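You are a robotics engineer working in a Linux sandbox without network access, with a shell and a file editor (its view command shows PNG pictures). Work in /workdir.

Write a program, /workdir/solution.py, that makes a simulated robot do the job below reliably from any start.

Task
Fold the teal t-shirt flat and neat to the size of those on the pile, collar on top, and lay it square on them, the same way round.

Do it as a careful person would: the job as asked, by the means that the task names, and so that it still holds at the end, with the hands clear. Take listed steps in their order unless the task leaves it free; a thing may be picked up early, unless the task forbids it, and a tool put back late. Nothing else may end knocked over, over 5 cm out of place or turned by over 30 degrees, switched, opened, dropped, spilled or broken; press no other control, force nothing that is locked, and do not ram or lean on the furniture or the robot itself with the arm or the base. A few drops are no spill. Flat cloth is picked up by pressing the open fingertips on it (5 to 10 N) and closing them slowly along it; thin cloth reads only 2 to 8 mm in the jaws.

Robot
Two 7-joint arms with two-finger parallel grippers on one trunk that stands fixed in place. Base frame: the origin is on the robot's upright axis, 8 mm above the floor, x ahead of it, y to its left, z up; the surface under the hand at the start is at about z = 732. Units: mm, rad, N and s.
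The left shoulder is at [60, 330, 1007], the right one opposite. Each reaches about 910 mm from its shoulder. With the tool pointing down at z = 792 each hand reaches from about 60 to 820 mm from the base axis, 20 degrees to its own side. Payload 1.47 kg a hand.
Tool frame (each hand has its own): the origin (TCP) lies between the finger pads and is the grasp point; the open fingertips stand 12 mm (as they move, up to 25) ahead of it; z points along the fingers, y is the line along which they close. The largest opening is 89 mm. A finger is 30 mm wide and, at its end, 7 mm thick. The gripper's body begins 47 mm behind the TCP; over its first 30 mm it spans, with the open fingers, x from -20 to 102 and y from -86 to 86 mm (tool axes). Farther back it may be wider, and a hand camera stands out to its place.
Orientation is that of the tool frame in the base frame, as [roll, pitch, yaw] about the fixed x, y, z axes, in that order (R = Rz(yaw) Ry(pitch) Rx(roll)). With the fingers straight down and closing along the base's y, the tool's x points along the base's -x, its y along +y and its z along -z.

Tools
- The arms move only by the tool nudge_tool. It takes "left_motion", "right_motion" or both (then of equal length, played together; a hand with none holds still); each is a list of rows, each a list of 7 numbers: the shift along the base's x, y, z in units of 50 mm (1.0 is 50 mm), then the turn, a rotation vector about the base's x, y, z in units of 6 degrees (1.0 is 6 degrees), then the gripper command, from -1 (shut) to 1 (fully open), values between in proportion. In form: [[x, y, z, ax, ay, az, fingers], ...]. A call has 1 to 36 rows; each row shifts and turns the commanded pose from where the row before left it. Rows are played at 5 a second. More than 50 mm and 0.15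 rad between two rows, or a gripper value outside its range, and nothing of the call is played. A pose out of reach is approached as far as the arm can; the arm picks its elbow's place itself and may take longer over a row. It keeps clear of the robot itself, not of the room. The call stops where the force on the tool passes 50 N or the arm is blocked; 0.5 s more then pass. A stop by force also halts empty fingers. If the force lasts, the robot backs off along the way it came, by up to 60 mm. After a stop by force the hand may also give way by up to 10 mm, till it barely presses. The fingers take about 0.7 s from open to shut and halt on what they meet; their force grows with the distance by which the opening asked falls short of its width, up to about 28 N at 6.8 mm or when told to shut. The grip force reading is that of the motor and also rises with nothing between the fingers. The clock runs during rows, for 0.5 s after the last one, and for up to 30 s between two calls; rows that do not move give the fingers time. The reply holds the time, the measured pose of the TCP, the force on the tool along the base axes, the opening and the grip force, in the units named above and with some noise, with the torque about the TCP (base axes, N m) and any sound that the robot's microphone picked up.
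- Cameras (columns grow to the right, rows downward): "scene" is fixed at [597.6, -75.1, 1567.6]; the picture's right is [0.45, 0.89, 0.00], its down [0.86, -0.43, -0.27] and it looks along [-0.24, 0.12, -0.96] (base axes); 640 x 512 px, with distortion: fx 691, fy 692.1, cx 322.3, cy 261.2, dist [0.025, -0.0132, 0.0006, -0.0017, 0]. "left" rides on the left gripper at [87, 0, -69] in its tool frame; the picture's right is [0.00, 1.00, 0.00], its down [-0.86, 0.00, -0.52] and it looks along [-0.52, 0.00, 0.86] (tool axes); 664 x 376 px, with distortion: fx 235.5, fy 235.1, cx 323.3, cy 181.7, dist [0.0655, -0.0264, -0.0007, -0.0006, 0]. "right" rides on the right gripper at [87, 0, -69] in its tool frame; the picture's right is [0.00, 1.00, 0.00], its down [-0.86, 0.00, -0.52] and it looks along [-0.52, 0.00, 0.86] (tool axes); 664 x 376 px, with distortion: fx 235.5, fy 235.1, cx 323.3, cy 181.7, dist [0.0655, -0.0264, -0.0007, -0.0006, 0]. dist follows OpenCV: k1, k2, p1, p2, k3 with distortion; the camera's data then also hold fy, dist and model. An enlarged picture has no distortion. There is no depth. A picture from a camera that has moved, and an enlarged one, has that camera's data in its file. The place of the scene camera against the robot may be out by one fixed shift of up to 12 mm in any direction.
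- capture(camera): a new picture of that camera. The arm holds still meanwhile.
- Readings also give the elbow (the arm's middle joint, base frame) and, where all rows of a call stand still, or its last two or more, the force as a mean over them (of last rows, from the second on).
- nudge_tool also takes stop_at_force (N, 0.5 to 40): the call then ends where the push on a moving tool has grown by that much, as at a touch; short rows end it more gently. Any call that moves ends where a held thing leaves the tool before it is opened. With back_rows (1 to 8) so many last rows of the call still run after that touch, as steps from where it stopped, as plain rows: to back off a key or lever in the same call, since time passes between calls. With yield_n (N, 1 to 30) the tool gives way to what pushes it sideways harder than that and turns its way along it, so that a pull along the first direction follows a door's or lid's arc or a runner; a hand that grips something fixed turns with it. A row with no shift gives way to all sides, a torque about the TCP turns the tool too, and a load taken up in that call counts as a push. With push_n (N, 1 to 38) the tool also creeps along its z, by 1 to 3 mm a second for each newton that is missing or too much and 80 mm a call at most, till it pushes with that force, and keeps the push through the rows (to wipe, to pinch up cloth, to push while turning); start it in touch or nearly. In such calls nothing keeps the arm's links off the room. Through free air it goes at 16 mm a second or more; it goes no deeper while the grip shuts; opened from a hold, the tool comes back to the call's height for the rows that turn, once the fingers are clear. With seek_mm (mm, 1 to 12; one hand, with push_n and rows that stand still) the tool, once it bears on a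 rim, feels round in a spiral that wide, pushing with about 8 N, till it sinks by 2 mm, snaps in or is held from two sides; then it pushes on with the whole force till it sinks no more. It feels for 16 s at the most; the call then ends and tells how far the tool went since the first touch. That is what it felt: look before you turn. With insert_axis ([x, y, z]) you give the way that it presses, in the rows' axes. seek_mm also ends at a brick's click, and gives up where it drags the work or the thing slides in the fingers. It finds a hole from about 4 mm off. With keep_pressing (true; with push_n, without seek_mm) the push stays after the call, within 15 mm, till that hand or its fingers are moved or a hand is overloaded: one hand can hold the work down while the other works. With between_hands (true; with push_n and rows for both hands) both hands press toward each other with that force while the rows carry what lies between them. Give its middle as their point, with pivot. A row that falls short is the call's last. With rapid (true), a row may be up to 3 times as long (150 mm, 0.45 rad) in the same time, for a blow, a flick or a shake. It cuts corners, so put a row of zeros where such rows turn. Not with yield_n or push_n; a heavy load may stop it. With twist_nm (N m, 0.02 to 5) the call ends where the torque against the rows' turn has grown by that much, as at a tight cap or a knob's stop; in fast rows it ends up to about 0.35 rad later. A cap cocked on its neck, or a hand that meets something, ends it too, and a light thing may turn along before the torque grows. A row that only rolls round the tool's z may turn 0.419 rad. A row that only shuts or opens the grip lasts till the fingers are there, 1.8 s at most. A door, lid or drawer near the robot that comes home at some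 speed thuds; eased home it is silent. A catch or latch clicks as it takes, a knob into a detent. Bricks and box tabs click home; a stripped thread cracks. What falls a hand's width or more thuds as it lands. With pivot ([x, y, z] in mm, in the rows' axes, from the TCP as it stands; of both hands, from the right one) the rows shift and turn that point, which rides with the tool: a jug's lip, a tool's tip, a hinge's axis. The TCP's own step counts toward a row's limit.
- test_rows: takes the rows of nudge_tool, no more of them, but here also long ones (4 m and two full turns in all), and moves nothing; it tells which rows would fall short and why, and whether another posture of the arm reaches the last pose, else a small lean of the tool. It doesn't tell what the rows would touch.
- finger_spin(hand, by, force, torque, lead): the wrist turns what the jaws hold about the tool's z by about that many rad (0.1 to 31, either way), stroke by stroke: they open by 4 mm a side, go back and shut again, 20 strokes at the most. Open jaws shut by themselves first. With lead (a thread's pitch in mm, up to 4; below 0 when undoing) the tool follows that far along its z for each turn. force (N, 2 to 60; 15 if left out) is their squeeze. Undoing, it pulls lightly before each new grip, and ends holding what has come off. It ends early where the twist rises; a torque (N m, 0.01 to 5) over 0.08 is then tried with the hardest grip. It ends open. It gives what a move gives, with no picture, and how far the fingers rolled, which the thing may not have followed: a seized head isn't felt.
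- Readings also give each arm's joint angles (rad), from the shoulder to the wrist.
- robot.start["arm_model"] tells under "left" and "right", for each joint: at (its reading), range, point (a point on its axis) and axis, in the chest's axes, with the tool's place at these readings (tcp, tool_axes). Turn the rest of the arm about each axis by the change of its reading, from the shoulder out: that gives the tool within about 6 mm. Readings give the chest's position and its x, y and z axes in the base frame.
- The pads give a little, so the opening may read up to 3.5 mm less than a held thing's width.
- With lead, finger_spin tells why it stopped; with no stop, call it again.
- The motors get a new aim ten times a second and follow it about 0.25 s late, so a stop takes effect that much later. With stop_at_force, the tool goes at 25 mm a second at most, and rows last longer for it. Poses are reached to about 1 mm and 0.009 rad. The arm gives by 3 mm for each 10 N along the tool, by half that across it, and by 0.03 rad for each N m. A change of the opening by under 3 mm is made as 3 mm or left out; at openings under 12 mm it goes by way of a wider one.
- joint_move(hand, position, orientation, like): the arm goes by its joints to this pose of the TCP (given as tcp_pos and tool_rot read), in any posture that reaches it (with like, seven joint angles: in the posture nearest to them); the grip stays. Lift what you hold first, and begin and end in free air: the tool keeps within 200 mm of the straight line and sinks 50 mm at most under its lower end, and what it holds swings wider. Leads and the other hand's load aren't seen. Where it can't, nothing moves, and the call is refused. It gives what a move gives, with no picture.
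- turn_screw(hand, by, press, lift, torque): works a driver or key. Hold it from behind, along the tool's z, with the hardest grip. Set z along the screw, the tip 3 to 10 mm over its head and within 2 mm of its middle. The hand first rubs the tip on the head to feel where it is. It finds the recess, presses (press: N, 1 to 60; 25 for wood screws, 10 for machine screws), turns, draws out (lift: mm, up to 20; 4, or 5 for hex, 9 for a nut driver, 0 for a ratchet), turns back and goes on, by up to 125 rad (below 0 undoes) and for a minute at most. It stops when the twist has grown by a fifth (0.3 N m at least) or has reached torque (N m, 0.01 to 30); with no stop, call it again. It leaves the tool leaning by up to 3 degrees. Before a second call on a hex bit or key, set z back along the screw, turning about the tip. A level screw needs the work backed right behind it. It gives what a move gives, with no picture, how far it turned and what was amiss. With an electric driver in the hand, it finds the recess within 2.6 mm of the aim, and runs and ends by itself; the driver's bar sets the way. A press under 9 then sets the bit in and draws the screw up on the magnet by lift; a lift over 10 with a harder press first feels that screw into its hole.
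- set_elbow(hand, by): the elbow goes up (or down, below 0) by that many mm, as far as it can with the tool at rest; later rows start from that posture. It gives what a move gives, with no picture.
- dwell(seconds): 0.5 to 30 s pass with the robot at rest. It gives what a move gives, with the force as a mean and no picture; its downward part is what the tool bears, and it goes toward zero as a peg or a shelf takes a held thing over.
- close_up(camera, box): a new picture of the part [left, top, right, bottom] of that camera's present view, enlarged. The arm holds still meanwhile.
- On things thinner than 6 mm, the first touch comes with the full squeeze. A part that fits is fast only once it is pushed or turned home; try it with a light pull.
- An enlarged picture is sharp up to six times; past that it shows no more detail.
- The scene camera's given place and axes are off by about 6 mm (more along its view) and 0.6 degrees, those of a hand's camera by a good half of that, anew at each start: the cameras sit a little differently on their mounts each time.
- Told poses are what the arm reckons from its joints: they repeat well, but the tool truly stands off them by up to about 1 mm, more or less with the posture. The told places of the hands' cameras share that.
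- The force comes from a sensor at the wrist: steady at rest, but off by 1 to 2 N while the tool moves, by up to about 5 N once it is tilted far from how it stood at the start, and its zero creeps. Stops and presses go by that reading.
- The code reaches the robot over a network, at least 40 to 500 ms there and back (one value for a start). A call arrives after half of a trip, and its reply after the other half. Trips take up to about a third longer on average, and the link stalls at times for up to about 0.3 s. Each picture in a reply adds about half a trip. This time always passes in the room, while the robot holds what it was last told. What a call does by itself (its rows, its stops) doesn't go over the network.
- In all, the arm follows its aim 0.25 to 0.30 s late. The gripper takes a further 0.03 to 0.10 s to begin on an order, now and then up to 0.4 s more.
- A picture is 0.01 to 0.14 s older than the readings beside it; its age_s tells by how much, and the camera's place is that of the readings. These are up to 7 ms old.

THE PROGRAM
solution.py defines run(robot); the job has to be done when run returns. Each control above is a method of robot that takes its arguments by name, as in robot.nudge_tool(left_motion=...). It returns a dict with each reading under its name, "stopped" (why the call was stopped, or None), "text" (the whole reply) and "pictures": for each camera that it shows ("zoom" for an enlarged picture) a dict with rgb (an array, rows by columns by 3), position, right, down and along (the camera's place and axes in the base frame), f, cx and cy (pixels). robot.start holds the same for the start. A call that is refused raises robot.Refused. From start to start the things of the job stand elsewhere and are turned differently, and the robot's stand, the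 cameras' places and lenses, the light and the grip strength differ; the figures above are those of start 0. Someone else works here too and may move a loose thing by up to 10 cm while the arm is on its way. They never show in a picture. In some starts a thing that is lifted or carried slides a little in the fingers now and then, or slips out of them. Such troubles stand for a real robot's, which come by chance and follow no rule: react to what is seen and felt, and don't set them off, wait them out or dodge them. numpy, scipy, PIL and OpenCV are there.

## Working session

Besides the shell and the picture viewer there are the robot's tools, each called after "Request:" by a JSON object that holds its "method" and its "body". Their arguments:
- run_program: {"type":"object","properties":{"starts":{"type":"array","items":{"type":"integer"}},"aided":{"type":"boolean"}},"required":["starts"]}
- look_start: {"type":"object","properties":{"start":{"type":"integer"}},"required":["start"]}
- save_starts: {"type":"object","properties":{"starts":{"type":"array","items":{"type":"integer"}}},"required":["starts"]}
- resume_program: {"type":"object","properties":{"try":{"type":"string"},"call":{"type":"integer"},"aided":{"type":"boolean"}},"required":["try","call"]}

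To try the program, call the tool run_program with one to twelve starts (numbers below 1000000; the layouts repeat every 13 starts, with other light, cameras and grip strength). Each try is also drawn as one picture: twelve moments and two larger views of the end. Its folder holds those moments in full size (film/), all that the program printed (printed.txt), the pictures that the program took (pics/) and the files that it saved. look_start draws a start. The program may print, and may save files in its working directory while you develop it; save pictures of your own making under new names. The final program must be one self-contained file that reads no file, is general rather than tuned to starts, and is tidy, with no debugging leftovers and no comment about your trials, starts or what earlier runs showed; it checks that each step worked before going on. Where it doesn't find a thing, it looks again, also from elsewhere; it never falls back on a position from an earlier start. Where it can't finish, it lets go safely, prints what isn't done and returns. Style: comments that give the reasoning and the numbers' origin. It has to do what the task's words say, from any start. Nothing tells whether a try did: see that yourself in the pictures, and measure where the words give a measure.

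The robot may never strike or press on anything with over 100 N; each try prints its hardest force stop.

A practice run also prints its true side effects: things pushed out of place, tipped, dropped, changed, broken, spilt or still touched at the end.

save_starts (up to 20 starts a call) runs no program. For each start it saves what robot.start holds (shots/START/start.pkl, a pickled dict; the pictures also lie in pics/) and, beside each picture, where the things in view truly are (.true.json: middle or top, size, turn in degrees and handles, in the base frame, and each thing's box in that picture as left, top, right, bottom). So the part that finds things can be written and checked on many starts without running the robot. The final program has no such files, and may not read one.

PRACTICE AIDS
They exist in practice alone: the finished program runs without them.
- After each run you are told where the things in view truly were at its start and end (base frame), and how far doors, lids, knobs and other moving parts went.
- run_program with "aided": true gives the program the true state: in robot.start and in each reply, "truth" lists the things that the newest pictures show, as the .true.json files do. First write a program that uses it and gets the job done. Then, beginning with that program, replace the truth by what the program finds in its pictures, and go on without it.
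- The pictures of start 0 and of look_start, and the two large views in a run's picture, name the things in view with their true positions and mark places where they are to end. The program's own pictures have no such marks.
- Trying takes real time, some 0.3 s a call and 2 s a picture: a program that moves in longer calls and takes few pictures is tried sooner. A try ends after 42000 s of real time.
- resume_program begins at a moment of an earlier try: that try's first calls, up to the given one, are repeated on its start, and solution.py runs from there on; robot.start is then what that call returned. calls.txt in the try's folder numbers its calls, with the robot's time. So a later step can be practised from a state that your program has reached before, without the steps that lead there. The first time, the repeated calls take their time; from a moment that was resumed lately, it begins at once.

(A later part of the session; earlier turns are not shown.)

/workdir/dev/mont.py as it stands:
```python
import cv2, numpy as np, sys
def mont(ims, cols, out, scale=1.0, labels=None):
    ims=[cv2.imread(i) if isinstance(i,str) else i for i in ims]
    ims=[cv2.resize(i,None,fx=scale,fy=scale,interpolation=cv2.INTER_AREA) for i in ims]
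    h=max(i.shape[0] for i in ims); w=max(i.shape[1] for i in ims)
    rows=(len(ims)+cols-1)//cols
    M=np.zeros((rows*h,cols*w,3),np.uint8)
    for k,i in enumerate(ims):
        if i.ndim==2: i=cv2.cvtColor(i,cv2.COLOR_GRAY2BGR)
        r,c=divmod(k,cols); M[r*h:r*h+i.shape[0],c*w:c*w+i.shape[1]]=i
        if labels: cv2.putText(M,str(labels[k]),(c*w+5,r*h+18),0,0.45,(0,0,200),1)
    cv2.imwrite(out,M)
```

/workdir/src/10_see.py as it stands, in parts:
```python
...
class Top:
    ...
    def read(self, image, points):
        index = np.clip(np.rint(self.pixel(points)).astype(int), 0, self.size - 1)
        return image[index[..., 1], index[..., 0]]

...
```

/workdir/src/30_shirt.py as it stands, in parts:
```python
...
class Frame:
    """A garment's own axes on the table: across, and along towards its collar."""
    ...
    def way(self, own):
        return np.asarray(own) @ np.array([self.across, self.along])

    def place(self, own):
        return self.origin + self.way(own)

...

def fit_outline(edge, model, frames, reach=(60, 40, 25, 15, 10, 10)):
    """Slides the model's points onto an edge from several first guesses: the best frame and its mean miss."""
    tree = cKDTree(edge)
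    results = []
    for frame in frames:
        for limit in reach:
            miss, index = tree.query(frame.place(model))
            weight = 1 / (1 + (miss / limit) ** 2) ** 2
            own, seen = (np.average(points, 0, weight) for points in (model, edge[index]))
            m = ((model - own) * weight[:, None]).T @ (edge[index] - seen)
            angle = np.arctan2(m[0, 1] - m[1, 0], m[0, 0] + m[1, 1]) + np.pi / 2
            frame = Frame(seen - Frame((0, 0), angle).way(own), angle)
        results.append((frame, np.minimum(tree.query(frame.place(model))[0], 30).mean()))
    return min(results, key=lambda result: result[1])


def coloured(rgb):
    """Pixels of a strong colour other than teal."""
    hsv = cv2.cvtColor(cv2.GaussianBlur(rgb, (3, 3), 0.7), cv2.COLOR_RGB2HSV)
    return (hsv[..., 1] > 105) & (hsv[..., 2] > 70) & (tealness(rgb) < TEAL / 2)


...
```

```bash
cd /workdir && cat src/50_exp2.py dev/b2.sh dev/variants.py dev/sheet.py
```

```text
V = {}
class Job(Bench):
    def tip_grip(self, hand, sight, tip, depth=16):
        inward = sight.inward(tip)
        return self.grip(hand, tip + depth * inward, leftward(inward), 50, slack=1.5)

    def edge_grip(self, hand, edge, inward, mode, bite):
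        grip = None
        if mode == 'across':
            grip = self.grip(hand, edge + bite * inward, inward, bite + 9, slack=0.45, sweep=True)
            if grip: grip.mode = mode
        if grip is None:
            grip = self.grip(hand, edge + 5 * inward, leftward(inward), 30, slack=0.9)
            if grip: grip.mode = 'along'; grip.strain += 1.0 * (mode == 'across')
        return grip

    def held(self, hand, grip, place, height, turned=np.eye(3)):
        pose = grip.pose(self.at(place, height), turned)
        pose = grip.pose(self.at(place, height), self.arms.eased(hand, pose).rot @ grip.shut.rot.T)
        return pose.resting(max(pose.lowest(), self.z + min(height, 12)))

    def lay_options(self, angles, shape, span, depth, wanted):
        """(cost, frame, line angle): origin between the hands, along = towards the trailing end."""
        arms = self.arms
        places = self.plan.xy[::4, ::4].reshape(-1, 2)
        places = places[self.room(places) > 10]
        found = []
        for angle, sign in angles:
            frame = Frame((0, 0), angle + sign * np.pi / 2)
            line = direction(angle)
            cover = places[:, None] + frame.way(shape)
            cost = 12 * line[0] ** 4 + 3 * np.maximum(60 - self.plan.read(self.off_pile, cover).min(1), 0)
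            cost += np.maximum(25 - self.plan.read(self.on_table, cover).min(1), 0) ** 2 / 15
            for hand, side in zip(HANDS, (1, -1)):
                end = places + side * span / 2 * line
                cost += 0.5 * arms.lean_needed(hand, end, self.z) + 0.1 * arms.lean_needed(hand, end + (depth + 30) * frame.along, self.z + depth + 30)
                cost += 0.01 * np.abs(norm(end - arms.shoulder[hand][:2]) - 520)
            for own in wanted:
                cost += 0.5 * np.minimum(*[arms.lean_needed(hand, places + frame.way(own), self.z) for hand in HANDS])
            k = np.argmin(cost)
            found.append((float(cost[k]), Frame(places[k], frame.angle), angle))
        return sorted(found, key=lambda option: option[0])

    def spread(self, grips, options, depth, pull):
        arms = self.arms
        left, right = (grips[hand].place for hand in HANDS)
        span, angle0, centre0 = norm(left - right), bearing(left - right), (left + right) / 2
        def pair(centre, angle, span, height, twist):
            return {hand: self.held(hand, grips[hand], centre + side * span / 2 * direction(angle), height, turn(UP, twist[hand]))
                    for hand, side in zip(HANDS, (1, -1))}
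        for cost, frame, angle in options[:8]:
            start, end = frame.place((0, depth + 30)), frame.origin
            swivel = wrap(angle - np.pi / 2) - wrap(angle0 - np.pi / 2)
            twist = dict.fromkeys(HANDS, swivel)
            if pull:
                for hand in HANDS:
                    out = bearing(arms.outward(hand, (start + end) / 2))
                    heading = wrap(bearing(grips[hand].shut.rot[:, 0]) - out)
                    twist[hand] = np.clip(heading + swivel, -1.3, 1.3) - heading
            path = [(pair(centre0, angle0, span - 4, 25, dict.fromkeys(HANDS, 0)), 30)]
            for share in (0.33, 0.66, 1):
                path.append((pair(centre0 + (start - centre0) * share, angle0 + swivel * share, span - 8, (depth + 30) * share ** 0.6,
                                  {hand: twist[hand] * share for hand in HANDS}), 60))
            log('lay', cost, end, np.degrees(angle), frame.along, span)
            if arms.can(path + [(pair(end, angle, span, 15, twist), CARRY)]):
                break
        self.go(path)
        self.check_hold(HANDS)
        if pull:
            arms.go([(pair(start, angle, min(span + 260, 520), depth + 30, twist), 6)], stop_at_force=3.5)
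            self.check_hold(HANDS)
            spots = [arms.aim[hand].point + arms.aim[hand].rot @ grips[hand].spot for hand in HANDS]
            span = norm(spots[0] - spots[1]) - 6
            log('span', span)
        path = [(pair(start + (end - start) * s, angle, span - 6, h, twist), CARRY) for s, h in ((0.09, depth), (0.45, 0.52 * depth), (0.85, 40), (1, 7))]
        self.where = frame.place((0, depth / 2))
        self.go(path + self.release(path[-1][0], wipe=np.append(-(15 if pull else 40) * frame.along, 0)))
        return [path[-1][0][hand].point[:2] for hand in HANDS], -frame.along

    def two(self, make, a, b):
        options = []
        for l, r in ((a, b), (b, a)):
            grips = {'left': make('left', l), 'right': make('right', r)}
            if all(grips.values()):
                options.append((sum(norm(g.place - self.arms.shoulder[h][:2]) for h, g in grips.items()), grips))
        if not options:
            raise Setback('out of reach')
        return min(options, key=lambda o: o[0])[1]

    def shake(self, sight, a, b):
        grips = self.two(lambda hand, tip: self.tip_grip(hand, sight, tip), a, b)
        shape = traced(np.array([(-220, -10), (220, -10), (190, 340), (-190, 340)]), 70)
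        options = self.lay_options([(a, s) for a in np.radians(np.arange(20, 161, 14)) for s in (1, -1)], shape, 380, 370, [(-150, 320), (150, 320)])
        self.pinch(grips, bunched=True)
        return self.spread(grips, options, 370, True)

    def by_hem(self, sight, a, b, face_up):
        line = unit(a - b)
        inward = leftward(line) * np.sign(leftward(line) @ (sight.centre - a))
        edges = [sight.edge_along(p + 45 * inward, -inward) for p in (a - 22 * line, b + 22 * line)]
        grips = self.two(lambda hand, edge: self.edge_grip(hand, edge, inward, 'across', V['bite']), *edges)
        log('hem', [g.mode for g in grips.values()], face_up)
        sign = np.sign(leftward(grips['left'].place - grips['right'].place) @ inward) * (-1 if face_up else 1)
        wanted = [p * m for p in (HEM, CUFF_TOP, NECK) for m in (1, MIRROR)]
        options = self.lay_options([(a, sign) for a in np.radians(np.arange(0, 181, 10))], traced(OUTLINE, 40), 256, 425, wanted)
        self.pinch(grips)
        self.spread(grips, options, 425, False)

    def fold(self, grips, line_point, way, end_height, tilt, wipe):
        """Carries the held spots over the line through line_point, towards way."""
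        arms = self.arms
        self.pinch(grips, places=[line_point])
        radius = {hand: (line_point - grip.place) @ way for hand, grip in grips.items()}
        tilts = {}
        for hand, grip in grips.items():
            for t in np.linspace(tilt, 0, 6):
                pose = grip.pose(self.at(grip.place + (2 * radius[hand] + wipe) * way, end_height), swing(-way, t))
                if arms.reaches(hand, pose) and pose.rot[2, 0] > -0.42: break
            tilts[hand] = t
        log('fold', {h: (g.mode, round(float(radius[h])), round(float(g.strain), 2), round(float(tilts[h]), 2)) for h, g in grips.items()})
        path = []
        for share in np.linspace(0, 1, 7)[1:]:
            a = np.pi * share
            path.append(({hand: self.held(hand, grip, grip.place + radius[hand] * (0.75 * (1 - np.cos(a)) + 0.5 * share) * way,
                                          min(0.8 * radius[hand], 15 + 0.45 * radius[hand]) * np.sin(a) + end_height * share, swing(-way, tilts[hand] * share))
                          for hand, grip in grips.items()}, 35))
        arms.can(path)
        self.go(path)
        log('held', [arms.holds(h) for h in grips])
        self.go(self.release(path[-1][0], 24, np.append(wipe * way, 0)))

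    def one(self, edge, inward, mode, bite):
        grips = {hand: self.edge_grip(hand, edge, inward, mode, bite) for hand in self.hands}
        grips = {h: g for h, g in grips.items() if g}
        if not grips: raise Setback('out of reach')
        hand = min(grips, key=lambda h: grips[h].strain + abs(norm(edge - self.arms.shoulder[h][:2]) - 480) / 1000)
        return {hand: grips[hand]}


VARIANTS = {}
def run(robot):
    job = Job(robot)
    arms = job.arms
    V.update(VARIANTS.get(round(10 * robot.start['pictures']['scene']['position'][0]), list(VARIANTS.values())[0]))
    log('variant', V)
    try:
        job.survey()
        sight = job.look('heap')
        tips = [p for p, _ in sight.tips() if any(job.tip_grip(h, sight, p) for h in HANDS)]
        a, b = max(((a, b) for a in tips for b in tips), key=lambda p: norm(p[0] - p[1]))
        ends, way = job.shake(sight, a, b)
        for k in range(7):
            sight = job.look(f'r{k}')
            frame, miss = sight.as_flat_shirt()
            log('miss', miss)
            if miss < 8 and sight.print_area < 500 and sight.area > 112000: break
            hem = [np.array(c[:2]) for c in _DBG['truth']['own_corners'][:2]]
            tips = [p for p, _ in sight.tips() if any(job.tip_grip(h, sight, p) for h in HANDS)]
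            if all(norm(sight.nearest(c) - c) < 25 for c in hem) and norm(hem[0] - hem[1]) > 230:
                job.by_hem(sight, *[min((p for p, _ in sight.tips()), key=lambda p: norm(p - c)) for c in hem], sight.print_area > 1200)
                continue
            far = min(tips, key=lambda p: p @ way)
            keep = max(ends, key=lambda e: norm(e - far))
            keep = min(tips, key=lambda p: norm(p - keep))
            ends, way = job.shake(sight, far, keep)
        else:
            return
        for side in (1, -1):
            out = side * frame.across
            for part in V['order']:
                if part == 'h':
                    edge, inward = sight.edge_along(frame.place((side * 110, 35)), out), -out
                elif part == 'a':
                    edge, inward = sight.edge_along(frame.place((side * 110, 200)), out), -out
                else:
                    own = frame.own(sight.edge)
                    tip = sight.edge[np.argmax(side * own[:, 0] * (own[:, 1] > 230))]
                    edge, inward = sight.edge_along(tip - 45 * out - 12 * frame.along, out), -out
                if frame.own(edge)[0] * side < 118: log('skip', part); continue
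                grips = job.one(edge, inward, V['mode'], V['bite'])
                job.fold(grips, frame.place((side * 94, 200)), -out, V['h'], V['tilt'], V['wipe'])
                sight = job.look(f'side{side}{part}', tuple(grips))
        own = frame.own(sight.edge)
        if V['half'][0] == 'c':
            way, v = -frame.along, 350
        else:
            way, v = frame.along, 60
        if V['half'][1] == '2':
            grips = job.two(lambda hand, edge: job.edge_grip(hand, edge, way, 'across', 32), *[sight.edge_along(frame.place((u, v)), -way) for u in (-70, 70)])
            for hand in HANDS:
                g = grips[hand]; apart = unit(grips[OTHER[hand]].place - g.place)
                R = swing(apart, 0.3)
                for name in ('start', 'shut'):
                    p = getattr(g, name); setattr(g, name, Pose(p.point, R @ p.rot, p.opening).resting(job.z))
        if V['half'][1] == '1' or not arms.can(job.approach(grips)):
            grips = job.one(sight.edge_along(frame.place((0, v)), -way), way, 'across', 30)
        job.fold(grips, frame.place((0, 203)), way, 18, V['tilt'], V['wipe'])
        job.look('half', tuple(grips), 10)
    except Exception as e:
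        import traceback; log(traceback.format_exc()); print(repr(e))
cd /workdir
dev/build.sh 00_head.py 05_dbg.py 10_see.py 20_arms.py 30_shirt.py 40_job.py 50_exp2.py
python3 - <<'E'
import sys; sys.path.insert(0,'dev'); from variants import add
K=('mode','bite','order','tilt','wipe','h','half')
add([0,1,3,4,5,6,7,8,9,10,12,13],[dict(zip(K,v)) for v in [
('across',22,'sh',0.6,35,9,'c1'),('across',15,'hs',0.6,35,9,'h2'),('across',22,'sh',0.0,35,9,'c2'),('along',22,'sh',0.7,10,9,'c1'),
('across',15,'sh',0.6,5,9,'h1'),('across',22,'ahs',0.6,35,7,'c2'),('across',15,'sh',0.6,35,7,'h2'),('along',18,'hs',0.7,10,9,'h1'),
('along',22,'sh',0.7,10,9,'c2'),('across',22,'hs',0.6,35,7,'c1'),('across',28,'hs',0.6,40,7,'h2'),('across',18,'ash',0.6,35,9,'c1')]])
E
import pickle,sys
def add(starts,variants):
    d={round(10*pickle.load(open(f'/workdir/shots/{s}/start.pkl','rb'))['pictures']['scene']['position'][0]):v for s,v in zip(starts,variants)}
    assert len(d)==len(starts)
    s=open('/workdir/solution.py').read().replace('VARIANTS = {}','VARIANTS = '+repr(d)); open('/workdir/solution.py','w').write(s)
import sys,glob,re,os; sys.path.insert(0,'dev')
from mont import *
# sheet.py RUN pattern scale [starts] : one row per start
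run,pat,scale=sys.argv[1],sys.argv[2],float(sys.argv[3])
dirs=sorted(glob.glob(f'runs/{run}_*'),key=lambda d:int(re.findall(r'start(\d+)',d)[0]))
if len(sys.argv)>4 and sys.argv[4]!='-': dirs=[d for d in dirs if re.findall(r'start(\d+)',d)[0] in sys.argv[4].split(',')]
cols=int(sys.argv[5]) if len(sys.argv)>5 else 0
half=int(os.environ.get('HALF',170))
def crop(f):
    im=cv2.imread(f); b,g,r=cv2.split(im.astype(float)); m=((np.minimum(b,g)-r)/(np.maximum(b,g)+8)>0.3)&(g>50)
    c=np.argwhere(m); c=((np.percentile(c,1,0)+np.percentile(c,99,0))/2).astype(int) if len(c) else np.array(im.shape[:2])//2
    im=cv2.copyMakeBorder(im,half,half,half,half,0); return im[c[0]:c[0]+2*half,c[1]:c[1]+2*half]
rows=[[f for f in sorted(glob.glob(d+'/v*.jpg')) if re.search(pat,os.path.basename(f))] for d in dirs]
n=max(map(len,rows)); ims=[];lab=[]
for d,r in zip(dirs,rows):
    for k in range(len(r) if cols else n):
        ims.append(crop(r[k]) if k<len(r) else np.zeros((10,10,3),np.uint8)); lab.append(re.findall(r'start(\d+)',d)[0]+' '+os.path.basename(r[k])[1:-4] if k<len(r) else '')
mont(ims,cols or n,'view/o.png',scale,lab)
```

```bash
cd /workdir && python3 - <<'E'
s=open('src/30_shirt.py').read()
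old=s[s.index("    tree = cKDTree(edge)\n    results = []"):s.index("def coloured")]
new='''    tree = cKDTree(edge)

    def slid(frame, limits):
        for limit in limits:
            miss, index = tree.query(frame.place(model))
            weight = 1 / (1 + (miss / limit) ** 2) ** 2
            own, seen = (np.average(points, 0, weight) for points in (model, edge[index]))
            m = ((model - own) * weight[:, None]).T @ (edge[index] - seen)
            angle = np.arctan2(m[0, 1] - m[1, 0], m[0, 0] + m[1, 1]) + np.pi / 2
            frame = Frame(seen - Frame((0, 0), angle).way(own), angle)
        return frame, np.minimum(tree.query(frame.place(model))[0], 30).mean()

    best, _ = min((slid(frame, (60, 60, 40, 40, 25, 25, 15, 15)) for frame in frames), key=lambda result: result[1])
    return slid(best, np.linspace(30, 10, 40))


'''
s=s.replace(old,new).replace("def fit_outline(edge, model, frames, reach=(60, 40, 25, 15, 10, 10)):","def fit_outline(edge, model, frames):")
open('src/30_shirt.py','w').write(s)
E
bash dev/b2.sh; cat dev/t_m.py dev/mock.py; mkdir -p /tmp/m; cd /tmp/m; python3 /workdir/dev/t_m.py 0 2>&1 | tail -5; grep -E "fold|miss" log.txt | tail
```

```text
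990 solution.py
import sys; sys.path.insert(0,'/workdir/dev'); from mock import *
sp=S.Job.spread
for n in (0,1,3,4,5,6,7,8,9,10,11,12,13):
    m=Mock(n)
    def spread(self,grips,options,depth,pull):
        r=sp(self,grips,options,depth,pull); f=options[0][1]
        if pull: f=S.Frame(f.place((0,290)),f.angle+np.pi); m.shirt=[f.place(np.minimum(S.OUTLINE,(999,290)))]
        else: m.shirt=[f.place(S.OUTLINE)]
        m.truth['own_corners']=[[*f.place(p),0] for p in (S.HEM,S.HEM*S.MIRROR,S.CUFF_TOP,S.CUFF_TOP*S.MIRROR)]
        return r
    S.Job.spread=spread; S.log('START',n); S.run(m)
"""A stand-in robot without physics, to catch slips of the pen before a real try."""
import sys,pickle,json,os,numpy as np,cv2
from scipy.spatial.transform import Rotation as Rot
sys.path.insert(0,'/workdir'); import solution as S
TABLE={0:((660,0),-7),1:((660,-50),3),2:((320,-855),-91),3:((505,-70),-1),4:((690,-20),4),5:((640,-70),4),6:((565,20),4),7:((640,-130),-1),8:((770,-70),1),9:((625,-50),-2),10:((700,-200),-7),11:((585,70),2),12:((680,-25),-3),13:((520,-290),-7)}
class Mock:
    class Refused(Exception): pass
    def __init__(s,n):
        s.start=pickle.load(open(f'/workdir/shots/{n}/start.pkl','rb')); s.st={k:v for k,v in s.start.items() if k not in('pictures','arm_model')}
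        T={}
        for c in ('scene','left','right'):
            for o in json.load(open(f'/workdir/shots/{n}/pics/000_{c}.true.json'))['things']: T[o['name']]=o
        t=T['teal t-shirt']; s.z=t['neck'][2]-2; s.truth=dict(t); s.shirt=[np.array(t['corners'])[:,:2]]
        p=T.get('folded orange t-shirt',dict(centre=[-50,-720],yaw=-190)); s.pf=S.Frame(p['centre'][:2],np.radians(p['yaw']+90))
        s.pile=s.pf.place(np.array([(-94,-114),(94,-114),(94,94),(48,114),(25,98),(-25,98),(-48,114),(-94,94)]))
        c,a=TABLE[n if n in TABLE else n%13]; s.table=S.Frame(c,np.radians(a)).place(np.array([(-600,-340),(600,-340),(600,340),(-600,340)]))
        s.st['text']=''
    def nudge_tool(s,**k):
        s.st=dict(s.st,stopped=None)
        L={len(k[h+'_motion']) for h in S.HANDS if h+'_motion' in k}; assert len(L)==1 and 1<=max(L)<=36
        for i in range(max(L)):
            s.st['time']+=0.2
            for h in S.HANDS:
                if h+'_motion' not in k: continue
                r=np.array(k[h+'_motion'][i]); m=3 if k.get('rapid') else 1
                assert np.linalg.norm(r[:3])<=m and np.radians(np.linalg.norm(r[3:6])*6)<=0.15*m and abs(r[6])<=1,r
                s.st[h+'_tcp_pos']=list(s.st[h+'_tcp_pos']+r[:3]*50); R=Rot.from_rotvec(np.radians(r[3:6]*6))*Rot.from_euler('xyz',s.st[h+'_tool_rot'])
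                s.st[h+'_tool_rot']=list(R.as_euler('xyz')); s.st[h+'_gripper_width']=max(3,(r[6]+1)*44.5)
                low=S.Pose(s.st[h+'_tcp_pos']+R.as_matrix()@S.TIP,R.as_matrix(),s.st[h+'_gripper_width']).lowest()
                if low<s.z and 'stop_at_force' in k:
                    s.st[h+'_tcp_pos'][2]+=s.z-low; s.st['stopped']=f'stopped ({h} hand)'; return s.st
                assert low>s.z-5,(h,low,s.z)
        return s.st
    def joint_move(s,hand,position,orientation,like): s.st=dict(s.st,**{hand+'_tcp_pos':position,hand+'_tool_rot':orientation}); return s.st
    def test_rows(s,**k): return dict(text='every row is in reach')
    def capture(s,camera,name=None):
        p=dict(s.start['pictures'][camera])
        if camera!='scene':
            R=Rot.from_euler('xyz',s.st[camera+'_tool_rot']).as_matrix()
            p.update(position=s.st[camera+'_tcp_pos']+R@S.LENS,right=R@[0,1,0],down=R@[-.856,0,-.517],along=R@[-.517,0,.856])
        im=np.full(p['rgb'].shape,(70,60,50),np.uint8)
        for poly,z,col in [(s.table,0,(170,170,170))]+[(q,4,(45,125,110)) for q in s.shirt]+[(s.pile,38,(230,130,50))]+[(q,55,(45,125,110)) for q in getattr(s,'placed',[])]:
            q=S.traced(poly,8); px=S.project(p,np.c_[q,np.full(len(q),s.z+z)]); px=px[px[:,0]>-5000]
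            if len(px)>2: cv2.fillPoly(im,[np.rint(px*8).astype(np.int32)],col,cv2.LINE_AA,3)
        p['rgb']=im; return dict(s.st,pictures={name or camera:p},truth=[s.truth])
    def close_up(s,camera,box): return s.capture(camera,'zoom')
Setback('out of reach')
[   21  64.2 c61] fold {'left': ('across', 174, 0.0, 0.0), 'right': ('across', 172, 0.0, 0.0)}
[   22  19.4 c22] miss 18.74
[   22  31.8 c30] miss 0.9
[   22  34.8 c32] fold {'right': ('across', 41, 0.0, 0.6)}
[   22  40.8 c39] fold {'right': ('across', 121, 0.0, 0.6)}
[   23  48.2 c46] fold {'right': ('across', 40, 0.0, 0.6)}
[   23  54.4 c53] fold {'left': ('across', 40, 0.0, 0.36)}
[   23  61.4 c60] fold {'left': ('across', 126, 0.0, 0.0)}
[   23  69.6 c67] fold {'left': ('across', 39, 0.0, 0.24)}
[   23  76.4 c74] fold {'left': ('across', 181, 0.0, 0.48)}
```

Request:
{"method": "run_program", "body": {"starts": [0,1,3,4,5,6,7,8,9,10,12,13], "aided": true}}

```text
start 0: the program ran to its end; ended at 202 s after 86 calls; force stops 0; side effects: none; picture: runs/006_start0/film.png
truly, at the start (base frame, mm): teal t-shirt middle [540.0, 31.0, 758.0], its own corners (two of the hem, then the upper outer ends) [[553.0, 16.0, 734.0], [552.0, 83.0, 734.0], [550.0, 125.0, 738.0], [562.0, -66.0, 733.0]], the middle of its top edge [597.0, 131.0, 734.0], 24% lying open; folded orange t-shirt middle [463.0, -245.0, 764.0], turned -102.0 degrees; folded white t-shirt middle [472.0, -248.0, 742.0], turned -104.0 degrees
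truly, at the end (base frame, mm): teal t-shirt middle [600.0, 128.0, 737.0], its own corners (two of the hem, then the upper outer ends) [[408.0, 321.0, 742.0], [348.0, 28.0, 744.0], [661.0, -34.0, 735.0], [716.0, 309.0, 733.0]], the middle of its top edge [791.0, 87.0, 734.0], 91% lying open; folded orange t-shirt middle [463.0, -245.0, 764.0], turned -102.0 degrees

start 1: the program ran to its end; ended at 150 s after 74 calls; force stops 0; side effects: none; picture: runs/006_start1/film.png
truly, at the start (base frame, mm): teal t-shirt middle [583.0, -67.0, 766.0], its own corners (two of the hem, then the upper outer ends) [[602.0, -67.0, 742.0], [549.0, -26.0, 742.0], [516.0, 0.0, 746.0], [671.0, -112.0, 741.0]], the middle of its top edge [541.0, 40.0, 742.0], 24% lying open; folded orange t-shirt middle [546.0, -301.0, 772.0], turned -60.0 degrees; folded white t-shirt middle [552.0, -295.0, 751.0], turned -62.0 degrees
truly, at the end (base frame, mm): teal t-shirt middle [563.0, 311.0, 747.0], its own corners (two of the hem, then the upper outer ends) [[355.0, 150.0, 748.0], [349.0, 415.0, 742.0], [670.0, 441.0, 742.0], [686.0, 187.0, 759.0]], the middle of its top edge [752.0, 305.0, 742.0], 83% lying open

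start 3: the program ran to its end; ended at 186 s after 84 calls; force stops 0; side effects: none; picture: runs/006_start3/film.png
truly, at the start (base frame, mm): teal t-shirt middle [378.0, -57.0, 769.0], its own corners (two of the hem, then the upper outer ends) [[396.0, -63.0, 745.0], [360.0, -7.0, 745.0], [337.0, 29.0, 749.0], [446.0, -128.0, 744.0]], the middle of its top edge [374.0, 58.0, 745.0], 24% lying open; folded orange t-shirt middle [446.0, -394.0, 775.0], turned -98.0 degrees; folded white t-shirt middle [456.0, -397.0, 753.0], turned -101.0 degrees
truly, at the end (base frame, mm): teal t-shirt middle [565.0, -13.0, 750.0], its own corners (two of the hem, then the upper outer ends) [[406.0, 177.0, 754.0], [366.0, -101.0, 750.0], [617.0, -271.0, 760.0], [696.0, 194.0, 759.0]], the middle of its top edge [576.0, -28.0, 749.0], 69% lying open

start 4: the program ran to its end; ended at 207 s after 80 calls; force stops 0; side effects: none; picture: runs/006_start4/film.png
truly, at the start (base frame, mm): teal t-shirt middle [581.0, 59.0, 761.0], its own corners (two of the hem, then the upper outer ends) [[600.0, 58.0, 737.0], [549.0, 102.0, 737.0], [517.0, 129.0, 741.0], [667.0, 10.0, 737.0]], the middle of its top edge [544.0, 168.0, 737.0], 24% lying open; folded orange t-shirt middle [639.0, -298.0, 767.0], turned -101.0 degrees
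truly, at the end (base frame, mm): teal t-shirt middle [587.0, 83.0, 743.0], its own corners (two of the hem, then the upper outer ends) [[832.0, 156.0, 748.0], [775.0, -74.0, 747.0], [433.0, -60.0, 772.0], [512.0, 293.0, 743.0]], the middle of its top edge [392.0, 133.0, 741.0], 87% lying open

start 5: the program ran to its end; ended at 184 s after 100 calls; force stops 0; side effects: child tee is still touched; picture: runs/006_start5/film.png
truly, at the start (base frame, mm): teal t-shirt middle [573.0, -106.0, 757.0], its own corners (two of the hem, then the upper outer ends) [[589.0, -116.0, 732.0], [568.0, -53.0, 732.0], [554.0, -13.0, 736.0], [622.0, -192.0, 732.0]], the middle of its top edge [597.0, 6.0, 733.0], 24% lying open; folded orange t-shirt middle [534.0, -350.0, 762.0], turned -83.0 degrees; folded white t-shirt middle [545.0, -343.0, 741.0], turned -85.0 degrees
truly, at the end (base frame, mm): teal t-shirt middle [618.0, 274.0, 751.0], its own corners (two of the hem, then the upper outer ends) [[609.0, 292.0, 765.0], [585.0, 301.0, 753.0], [657.0, 335.0, 747.0], [660.0, 199.0, 753.0]], the middle of its top edge [747.0, 275.0, 733.0], 32% lying open
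Setback('stopped in row 20 (right hand): the arm was blocked (hand on something outside); the commanded pose is now the measured one')

start 6: the program ran to its end; ended at 147 s after 74 calls; force stops 0; side effects: none; picture: runs/006_start6/film.png
truly, at the start (base frame, mm): teal t-shirt middle [510.0, -10.0, 762.0], its own corners (two of the hem, then the upper outer ends) [[528.0, -14.0, 737.0], [487.0, 38.0, 737.0], [460.0, 71.0, 741.0], [585.0, -74.0, 737.0]], the middle of its top edge [494.0, 104.0, 737.0], 24% lying open; folded orange t-shirt middle [471.0, -217.0, 767.0], turned -106.0 degrees; folded white t-shirt middle [480.0, -214.0, 746.0], turned -108.0 degrees
truly, at the end (base frame, mm): teal t-shirt middle [505.0, 214.0, 742.0], its own corners (two of the hem, then the upper outer ends) [[249.0, 148.0, 738.0], [340.0, 382.0, 738.0], [655.0, 362.0, 756.0], [566.0, 26.0, 754.0]], the middle of its top edge [686.0, 156.0, 738.0], 84% lying open; folded orange t-shirt middle [471.0, -217.0, 767.0], turned -106.0 degrees

start 7: the program ran to its end; ended at 197 s after 84 calls; force stops 0; side effects: none; picture: runs/006_start7/film.png
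truly, at the start (base frame, mm): teal t-shirt middle [517.0, -64.0, 771.0], its own corners (two of the hem, then the upper outer ends) [[534.0, -74.0, 747.0], [510.0, -11.0, 747.0], [495.0, 28.0, 751.0], [570.0, -148.0, 746.0]], the middle of its top edge [537.0, 49.0, 747.0], 24% lying open; folded orange t-shirt middle [613.0, -346.0, 777.0], turned -68.0 degrees; folded white t-shirt middle [621.0, -339.0, 756.0], turned -70.0 degrees
truly, at the end (base frame, mm): teal t-shirt middle [693.0, 95.0, 760.0], its own corners (two of the hem, then the upper outer ends) [[561.0, 139.0, 761.0], [674.0, 271.0, 758.0], [593.0, 167.0, 747.0], [668.0, -68.0, 771.0]], the middle of its top edge [709.0, 15.0, 786.0], 33% lying open

start 8: the program ran to its end; ended at 189 s after 78 calls; force stops 0; side effects: none; picture: runs/006_start8/film.png
truly, at the start (base frame, mm): teal t-shirt middle [640.0, 20.0, 759.0], its own corners (two of the hem, then the upper outer ends) [[655.0, 9.0, 735.0], [638.0, 73.0, 735.0], [626.0, 114.0, 739.0], [684.0, -69.0, 735.0]], the middle of its top edge [670.0, 131.0, 735.0], 24% lying open; folded orange t-shirt middle [712.0, -269.0, 765.0], turned -72.0 degrees; folded white t-shirt middle [721.0, -257.0, 744.0], turned -75.0 degrees
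truly, at the end (base frame, mm): teal t-shirt middle [733.0, 108.0, 742.0], its own corners (two of the hem, then the upper outer ends) [[815.0, 355.0, 744.0], [622.0, 253.0, 735.0], [665.0, -58.0, 740.0], [623.0, 115.0, 750.0]], the middle of its top edge [764.0, -63.0, 752.0], 52% lying open

start 9: the program ran to its end; ended at 184 s after 82 calls; force stops 0; side effects: none; picture: runs/006_start9/film.png
truly, at the start (base frame, mm): teal t-shirt middle [586.0, 18.0, 761.0], its own corners (two of the hem, then the upper outer ends) [[605.0, 16.0, 736.0], [557.0, 63.0, 736.0], [527.0, 92.0, 740.0], [669.0, -36.0, 736.0]], the middle of its top edge [556.0, 129.0, 736.0], 24% lying open; folded orange t-shirt middle [541.0, -379.0, 766.0], turned -70.0 degrees; folded white t-shirt middle [549.0, -371.0, 745.0], turned -73.0 degrees
truly, at the end (base frame, mm): teal t-shirt middle [507.0, 194.0, 741.0], its own corners (two of the hem, then the upper outer ends) [[280.0, 58.0, 745.0], [337.0, 323.0, 738.0], [601.0, 349.0, 736.0], [635.0, 16.0, 739.0]], the middle of its top edge [696.0, 187.0, 737.0], 84% lying open

start 10: the program ran to its end; ended at 186 s after 80 calls; force stops 0; side effects: none; picture: runs/006_start10/film.png
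truly, at the start (base frame, mm): teal t-shirt middle [645.0, -219.0, 758.0], its own corners (two of the hem, then the upper outer ends) [[661.0, -230.0, 734.0], [642.0, -166.0, 734.0], [629.0, -126.0, 738.0], [692.0, -306.0, 734.0]], the middle of its top edge [672.0, -108.0, 734.0], 24% lying open; folded orange t-shirt middle [629.0, -524.0, 764.0], turned -97.0 degrees; folded white t-shirt middle [639.0, -523.0, 743.0], turned -100.0 degrees
truly, at the end (base frame, mm): teal t-shirt middle [685.0, 17.0, 740.0], its own corners (two of the hem, then the upper outer ends) [[596.0, -66.0, 738.0], [766.0, -227.0, 746.0], [489.0, -63.0, 739.0], [729.0, 197.0, 748.0]], the middle of its top edge [611.0, 171.0, 736.0], 57% lying open

start 12: the program ran to its end; ended at 189 s after 83 calls; force stops 0; side effects: none; picture: runs/006_start12/film.png
truly, at the start (base frame, mm): teal t-shirt middle [543.0, 49.0, 770.0], its own corners (two of the hem, then the upper outer ends) [[555.0, 35.0, 745.0], [551.0, 101.0, 746.0], [547.0, 143.0, 750.0], [569.0, -47.0, 745.0]], the middle of its top edge [594.0, 152.0, 746.0], 24% lying open; folded orange t-shirt middle [557.0, -343.0, 775.0], turned -83.0 degrees; folded white t-shirt middle [568.0, -331.0, 754.0], turned -85.0 degrees
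truly, at the end (base frame, mm): teal t-shirt middle [662.0, 49.0, 751.0], its own corners (two of the hem, then the upper outer ends) [[458.0, 203.0, 746.0], [490.0, -117.0, 754.0], [736.0, -190.0, 752.0], [723.0, 290.0, 748.0]], the middle of its top edge [665.0, 42.0, 757.0], 68% lying open

start 13: the program ran to its end; ended at 166 s after 80 calls; force stops 0; side effects: none; picture: runs/006_start13/film.png
truly, at the start (base frame, mm): teal t-shirt middle [408.0, -256.0, 776.0], its own corners (two of the hem, then the upper outer ends) [[420.0, -271.0, 751.0], [419.0, -204.0, 751.0], [418.0, -162.0, 755.0], [429.0, -353.0, 751.0]], the middle of its top edge [464.0, -156.0, 751.0], 24% lying open; folded orange t-shirt middle [330.0, -532.0, 781.0], turned -102.0 degrees; folded white t-shirt middle [339.0, -535.0, 760.0], turned -104.0 degrees
truly, at the end (base frame, mm): teal t-shirt middle [505.0, -143.0, 756.0], its own corners (two of the hem, then the upper outer ends) [[373.0, -369.0, 752.0], [237.0, -129.0, 752.0], [498.0, 36.0, 751.0], [684.0, -222.0, 758.0]], the middle of its top edge [671.0, -50.0, 752.0], 86% lying open
```

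```bash
cd /workdir && python3 dev/sheet.py 006 'r[0-9]|side|half' 0.62 0,1,3,4,5,6 && cp view/o.png view/o1.png && python3 dev/sheet.py 006 'r[0-9]|side|half' 0.62 7,8,9,10,12,13; for s in 0 1 3; do echo == $s; grep -E "miss|look|hem|span|lay" runs/006_start$s/log.txt | grep -v truth; done
```

```text
== 0
[   12  14.6 c9] look heap 33744.0 0.0 True
[  182  29.0 c14] lay 4.6 [724, 101] 76.0 [-0.97  0.24] 226.49
[  285  34.9 c17] span 265.39
[  364  42.0 c20] look r0 95208.0 0.0 True
[  364  42.0 c21] miss 19.39
[  364  42.0 c21] hem ['across', 'across'] False
[  394  48.3 c23] lay 29.92 [384, 181] 80.0 [ 0.98 -0.17] 188.27
[  516  61.2 c28] look r1 115332.0 0.0 True
[  517  61.2 c29] miss 15.74
[  517  61.2 c29] hem ['across', 'across'] False
[  542  67.7 c31] lay 29.92 [384, 181] 80.0 [ 0.98 -0.17] 188.68
[  660  80.2 c36] look r2 109756.0 0.0 True
[  661  80.2 c37] miss 16.7
[  811  95.8 c41] lay 4.6 [724, 101] 76.0 [-0.97  0.24] 408.53
[  905 102.7 c44] span 472.04
[  970 109.7 c47] look r3 65184.0 0.0 False
[  970 109.7 c48] miss 23.23
[ 1065 120.7 c52] lay 4.6 [724, 101] 76.0 [-0.97  0.24] 320.41
[ 1155 126.8 c55] span 343.29
[ 1239 133.5 c58] look r4 107748.0 3276.0 False
[ 1240 133.5 c59] miss 17.65
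[ 1383 148.8 c63] lay 4.6 [724, 101] 76.0 [-0.97  0.24] 403.12
[ 1469 155.7 c66] span 465.17
[ 1535 161.8 c69] look r5 86084.0 0.0 False
[ 1536 161.8 c70] miss 21.35
[ 1608 172.3 c74] lay 4.6 [724, 101] 76.0 [-0.97  0.24] 446.44
[ 1700 178.5 c77] span 504.85
[ 1753 185.0 c80] look r6 96364.0 0.0 False
[ 1754 185.0 c81] miss 18.69
[ 1754 185.0 c81] hem ['across', 'across'] False
[ 1771 190.8 c83] lay 29.92 [384, 181] 80.0 [ 0.98 -0.17] 259.34
== 1
[   13  14.7 c9] look heap 32568.0 0.0 True
[  112  24.1 c14] lay 3.26 [723, 90] 90.0 [-1.  0.] 232.74
[  228  30.2 c17] span 281.9
[  303  37.0 c20] look r0 97772.0 0.0 True
[  304  37.0 c21] miss 19.32
[  304  37.0 c21] hem ['across', 'across'] False
[  330  41.9 c23] lay 18.64 [343, 290] 90.0 [1. 0.] 225.24
[  457  54.9 c28] look r1 124464.0 0.0 True
[  457  54.9 c29] miss 10.52
[  457  54.9 c29] hem ['across', 'across'] False
[  481  59.5 c31] lay 18.64 [343, 290] 90.0 [1. 0.] 232.22
[  584  70.3 c36] look r2 126356.0 0.0 True
[  584  70.3 c37] miss 9.92
[  584  70.3 c37] hem ['across', 'across'] False
[  609  75.0 c39] lay 18.64 [343, 290] 90.0 [1. 0.] 226.19
[  707  85.5 c44] look r3 126736.0 0.0 True
[  708  85.5 c45] miss 10.0
[  708  85.5 c45] hem ['across', 'across'] False
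[  731  90.2 c47] lay 18.64 [343, 290] 90.0 [1. 0.] 224.03
[  835 101.2 c52] look r4 125752.0 0.0 True
[  836 101.2 c53] miss 10.13
[  836 101.2 c53] hem ['across', 'across'] False
[  860 105.9 c55] lay 18.64 [343, 290] 90.0 [1. 0.] 242.08
[  967 117.8 c60] look r5 120616.0 0.0 True
[  968 117.8 c61] miss 12.86
[  968 117.8 c61] hem ['across', 'across'] False
[  988 122.5 c63] lay 18.64 [343, 290] 90.0 [1. 0.] 238.07
[ 1086 133.3 c68] look r6 121332.0 0.0 True
[ 1086 133.3 c69] miss 13.01
[ 1087 133.3 c69] hem ['across', 'across'] False
[ 1109 138.0 c71] lay 18.64 [343, 290] 90.0 [1. 0.] 242.03
== 3
[   14  16.8 c9] look heap 32264.0 0.0 True
[  192  31.2 c14] lay 1.57 [638, -37] 76.0 [-0.97  0.24] 230.42
[  289  36.6 c17] span 275.48
[  359  42.9 c20] look r0 101716.0 0.0 True
[  360  42.9 c21] miss 19.8
[  360  42.9 c21] hem ['across', 'across'] False
[  389  48.2 c23] lay 8.22 [298, 263] 60.0 [ 0.87 -0.5 ] 214.71
[  503  59.3 c28] look r1 131168.0 0.0 True
[  504  59.3 c29] miss 8.47
[  504  59.3 c29] hem ['across', 'across'] False
[  527  64.4 c31] lay 8.22 [298, 263] 60.0 [ 0.87 -0.5 ] 222.85
[  635  76.4 c36] look r2 123168.0 0.0 True
[  636  76.4 c37] miss 11.42
[  636  76.4 c37] hem ['across', 'across'] False
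[  660  81.6 c39] lay 8.22 [298, 263] 60.0 [ 0.87 -0.5 ] 223.55
[  757  93.5 c44] look r3 122656.0 0.0 True
[  758  93.5 c45] miss 11.65
[  758  93.5 c45] hem ['across', 'across'] False
[  780  98.5 c47] lay 8.22 [298, 263] 60.0 [ 0.87 -0.5 ] 220.22
[  886 110.6 c52] look r4 126200.0 0.0 True
[  886 110.6 c53] miss 10.12
[ 1026 126.0 c58] lay 1.57 [638, -37] 76.0 [-0.97  0.24] 341.86
[ 1098 131.9 c61] span 366.09
[ 1156 137.7 c64] look r5 112432.0 2768.0 True
[ 1157 137.7 c65] miss 16.55
[ 1305 151.7 c69] lay 1.57 [638, -37] 76.0 [-0.97  0.24] 418.92
[ 1381 157.7 c72] span 485.74
[ 1441 164.9 c75] look r6 84180.0 0.0 True
[ 1441 164.9 c76] miss 20.33
[ 1501 173.9 c80] lay 1.57 [638, -37] 76.0 [-0.97  0.24] 426.2
[ 1590 179.4 c83] span 474.77
```

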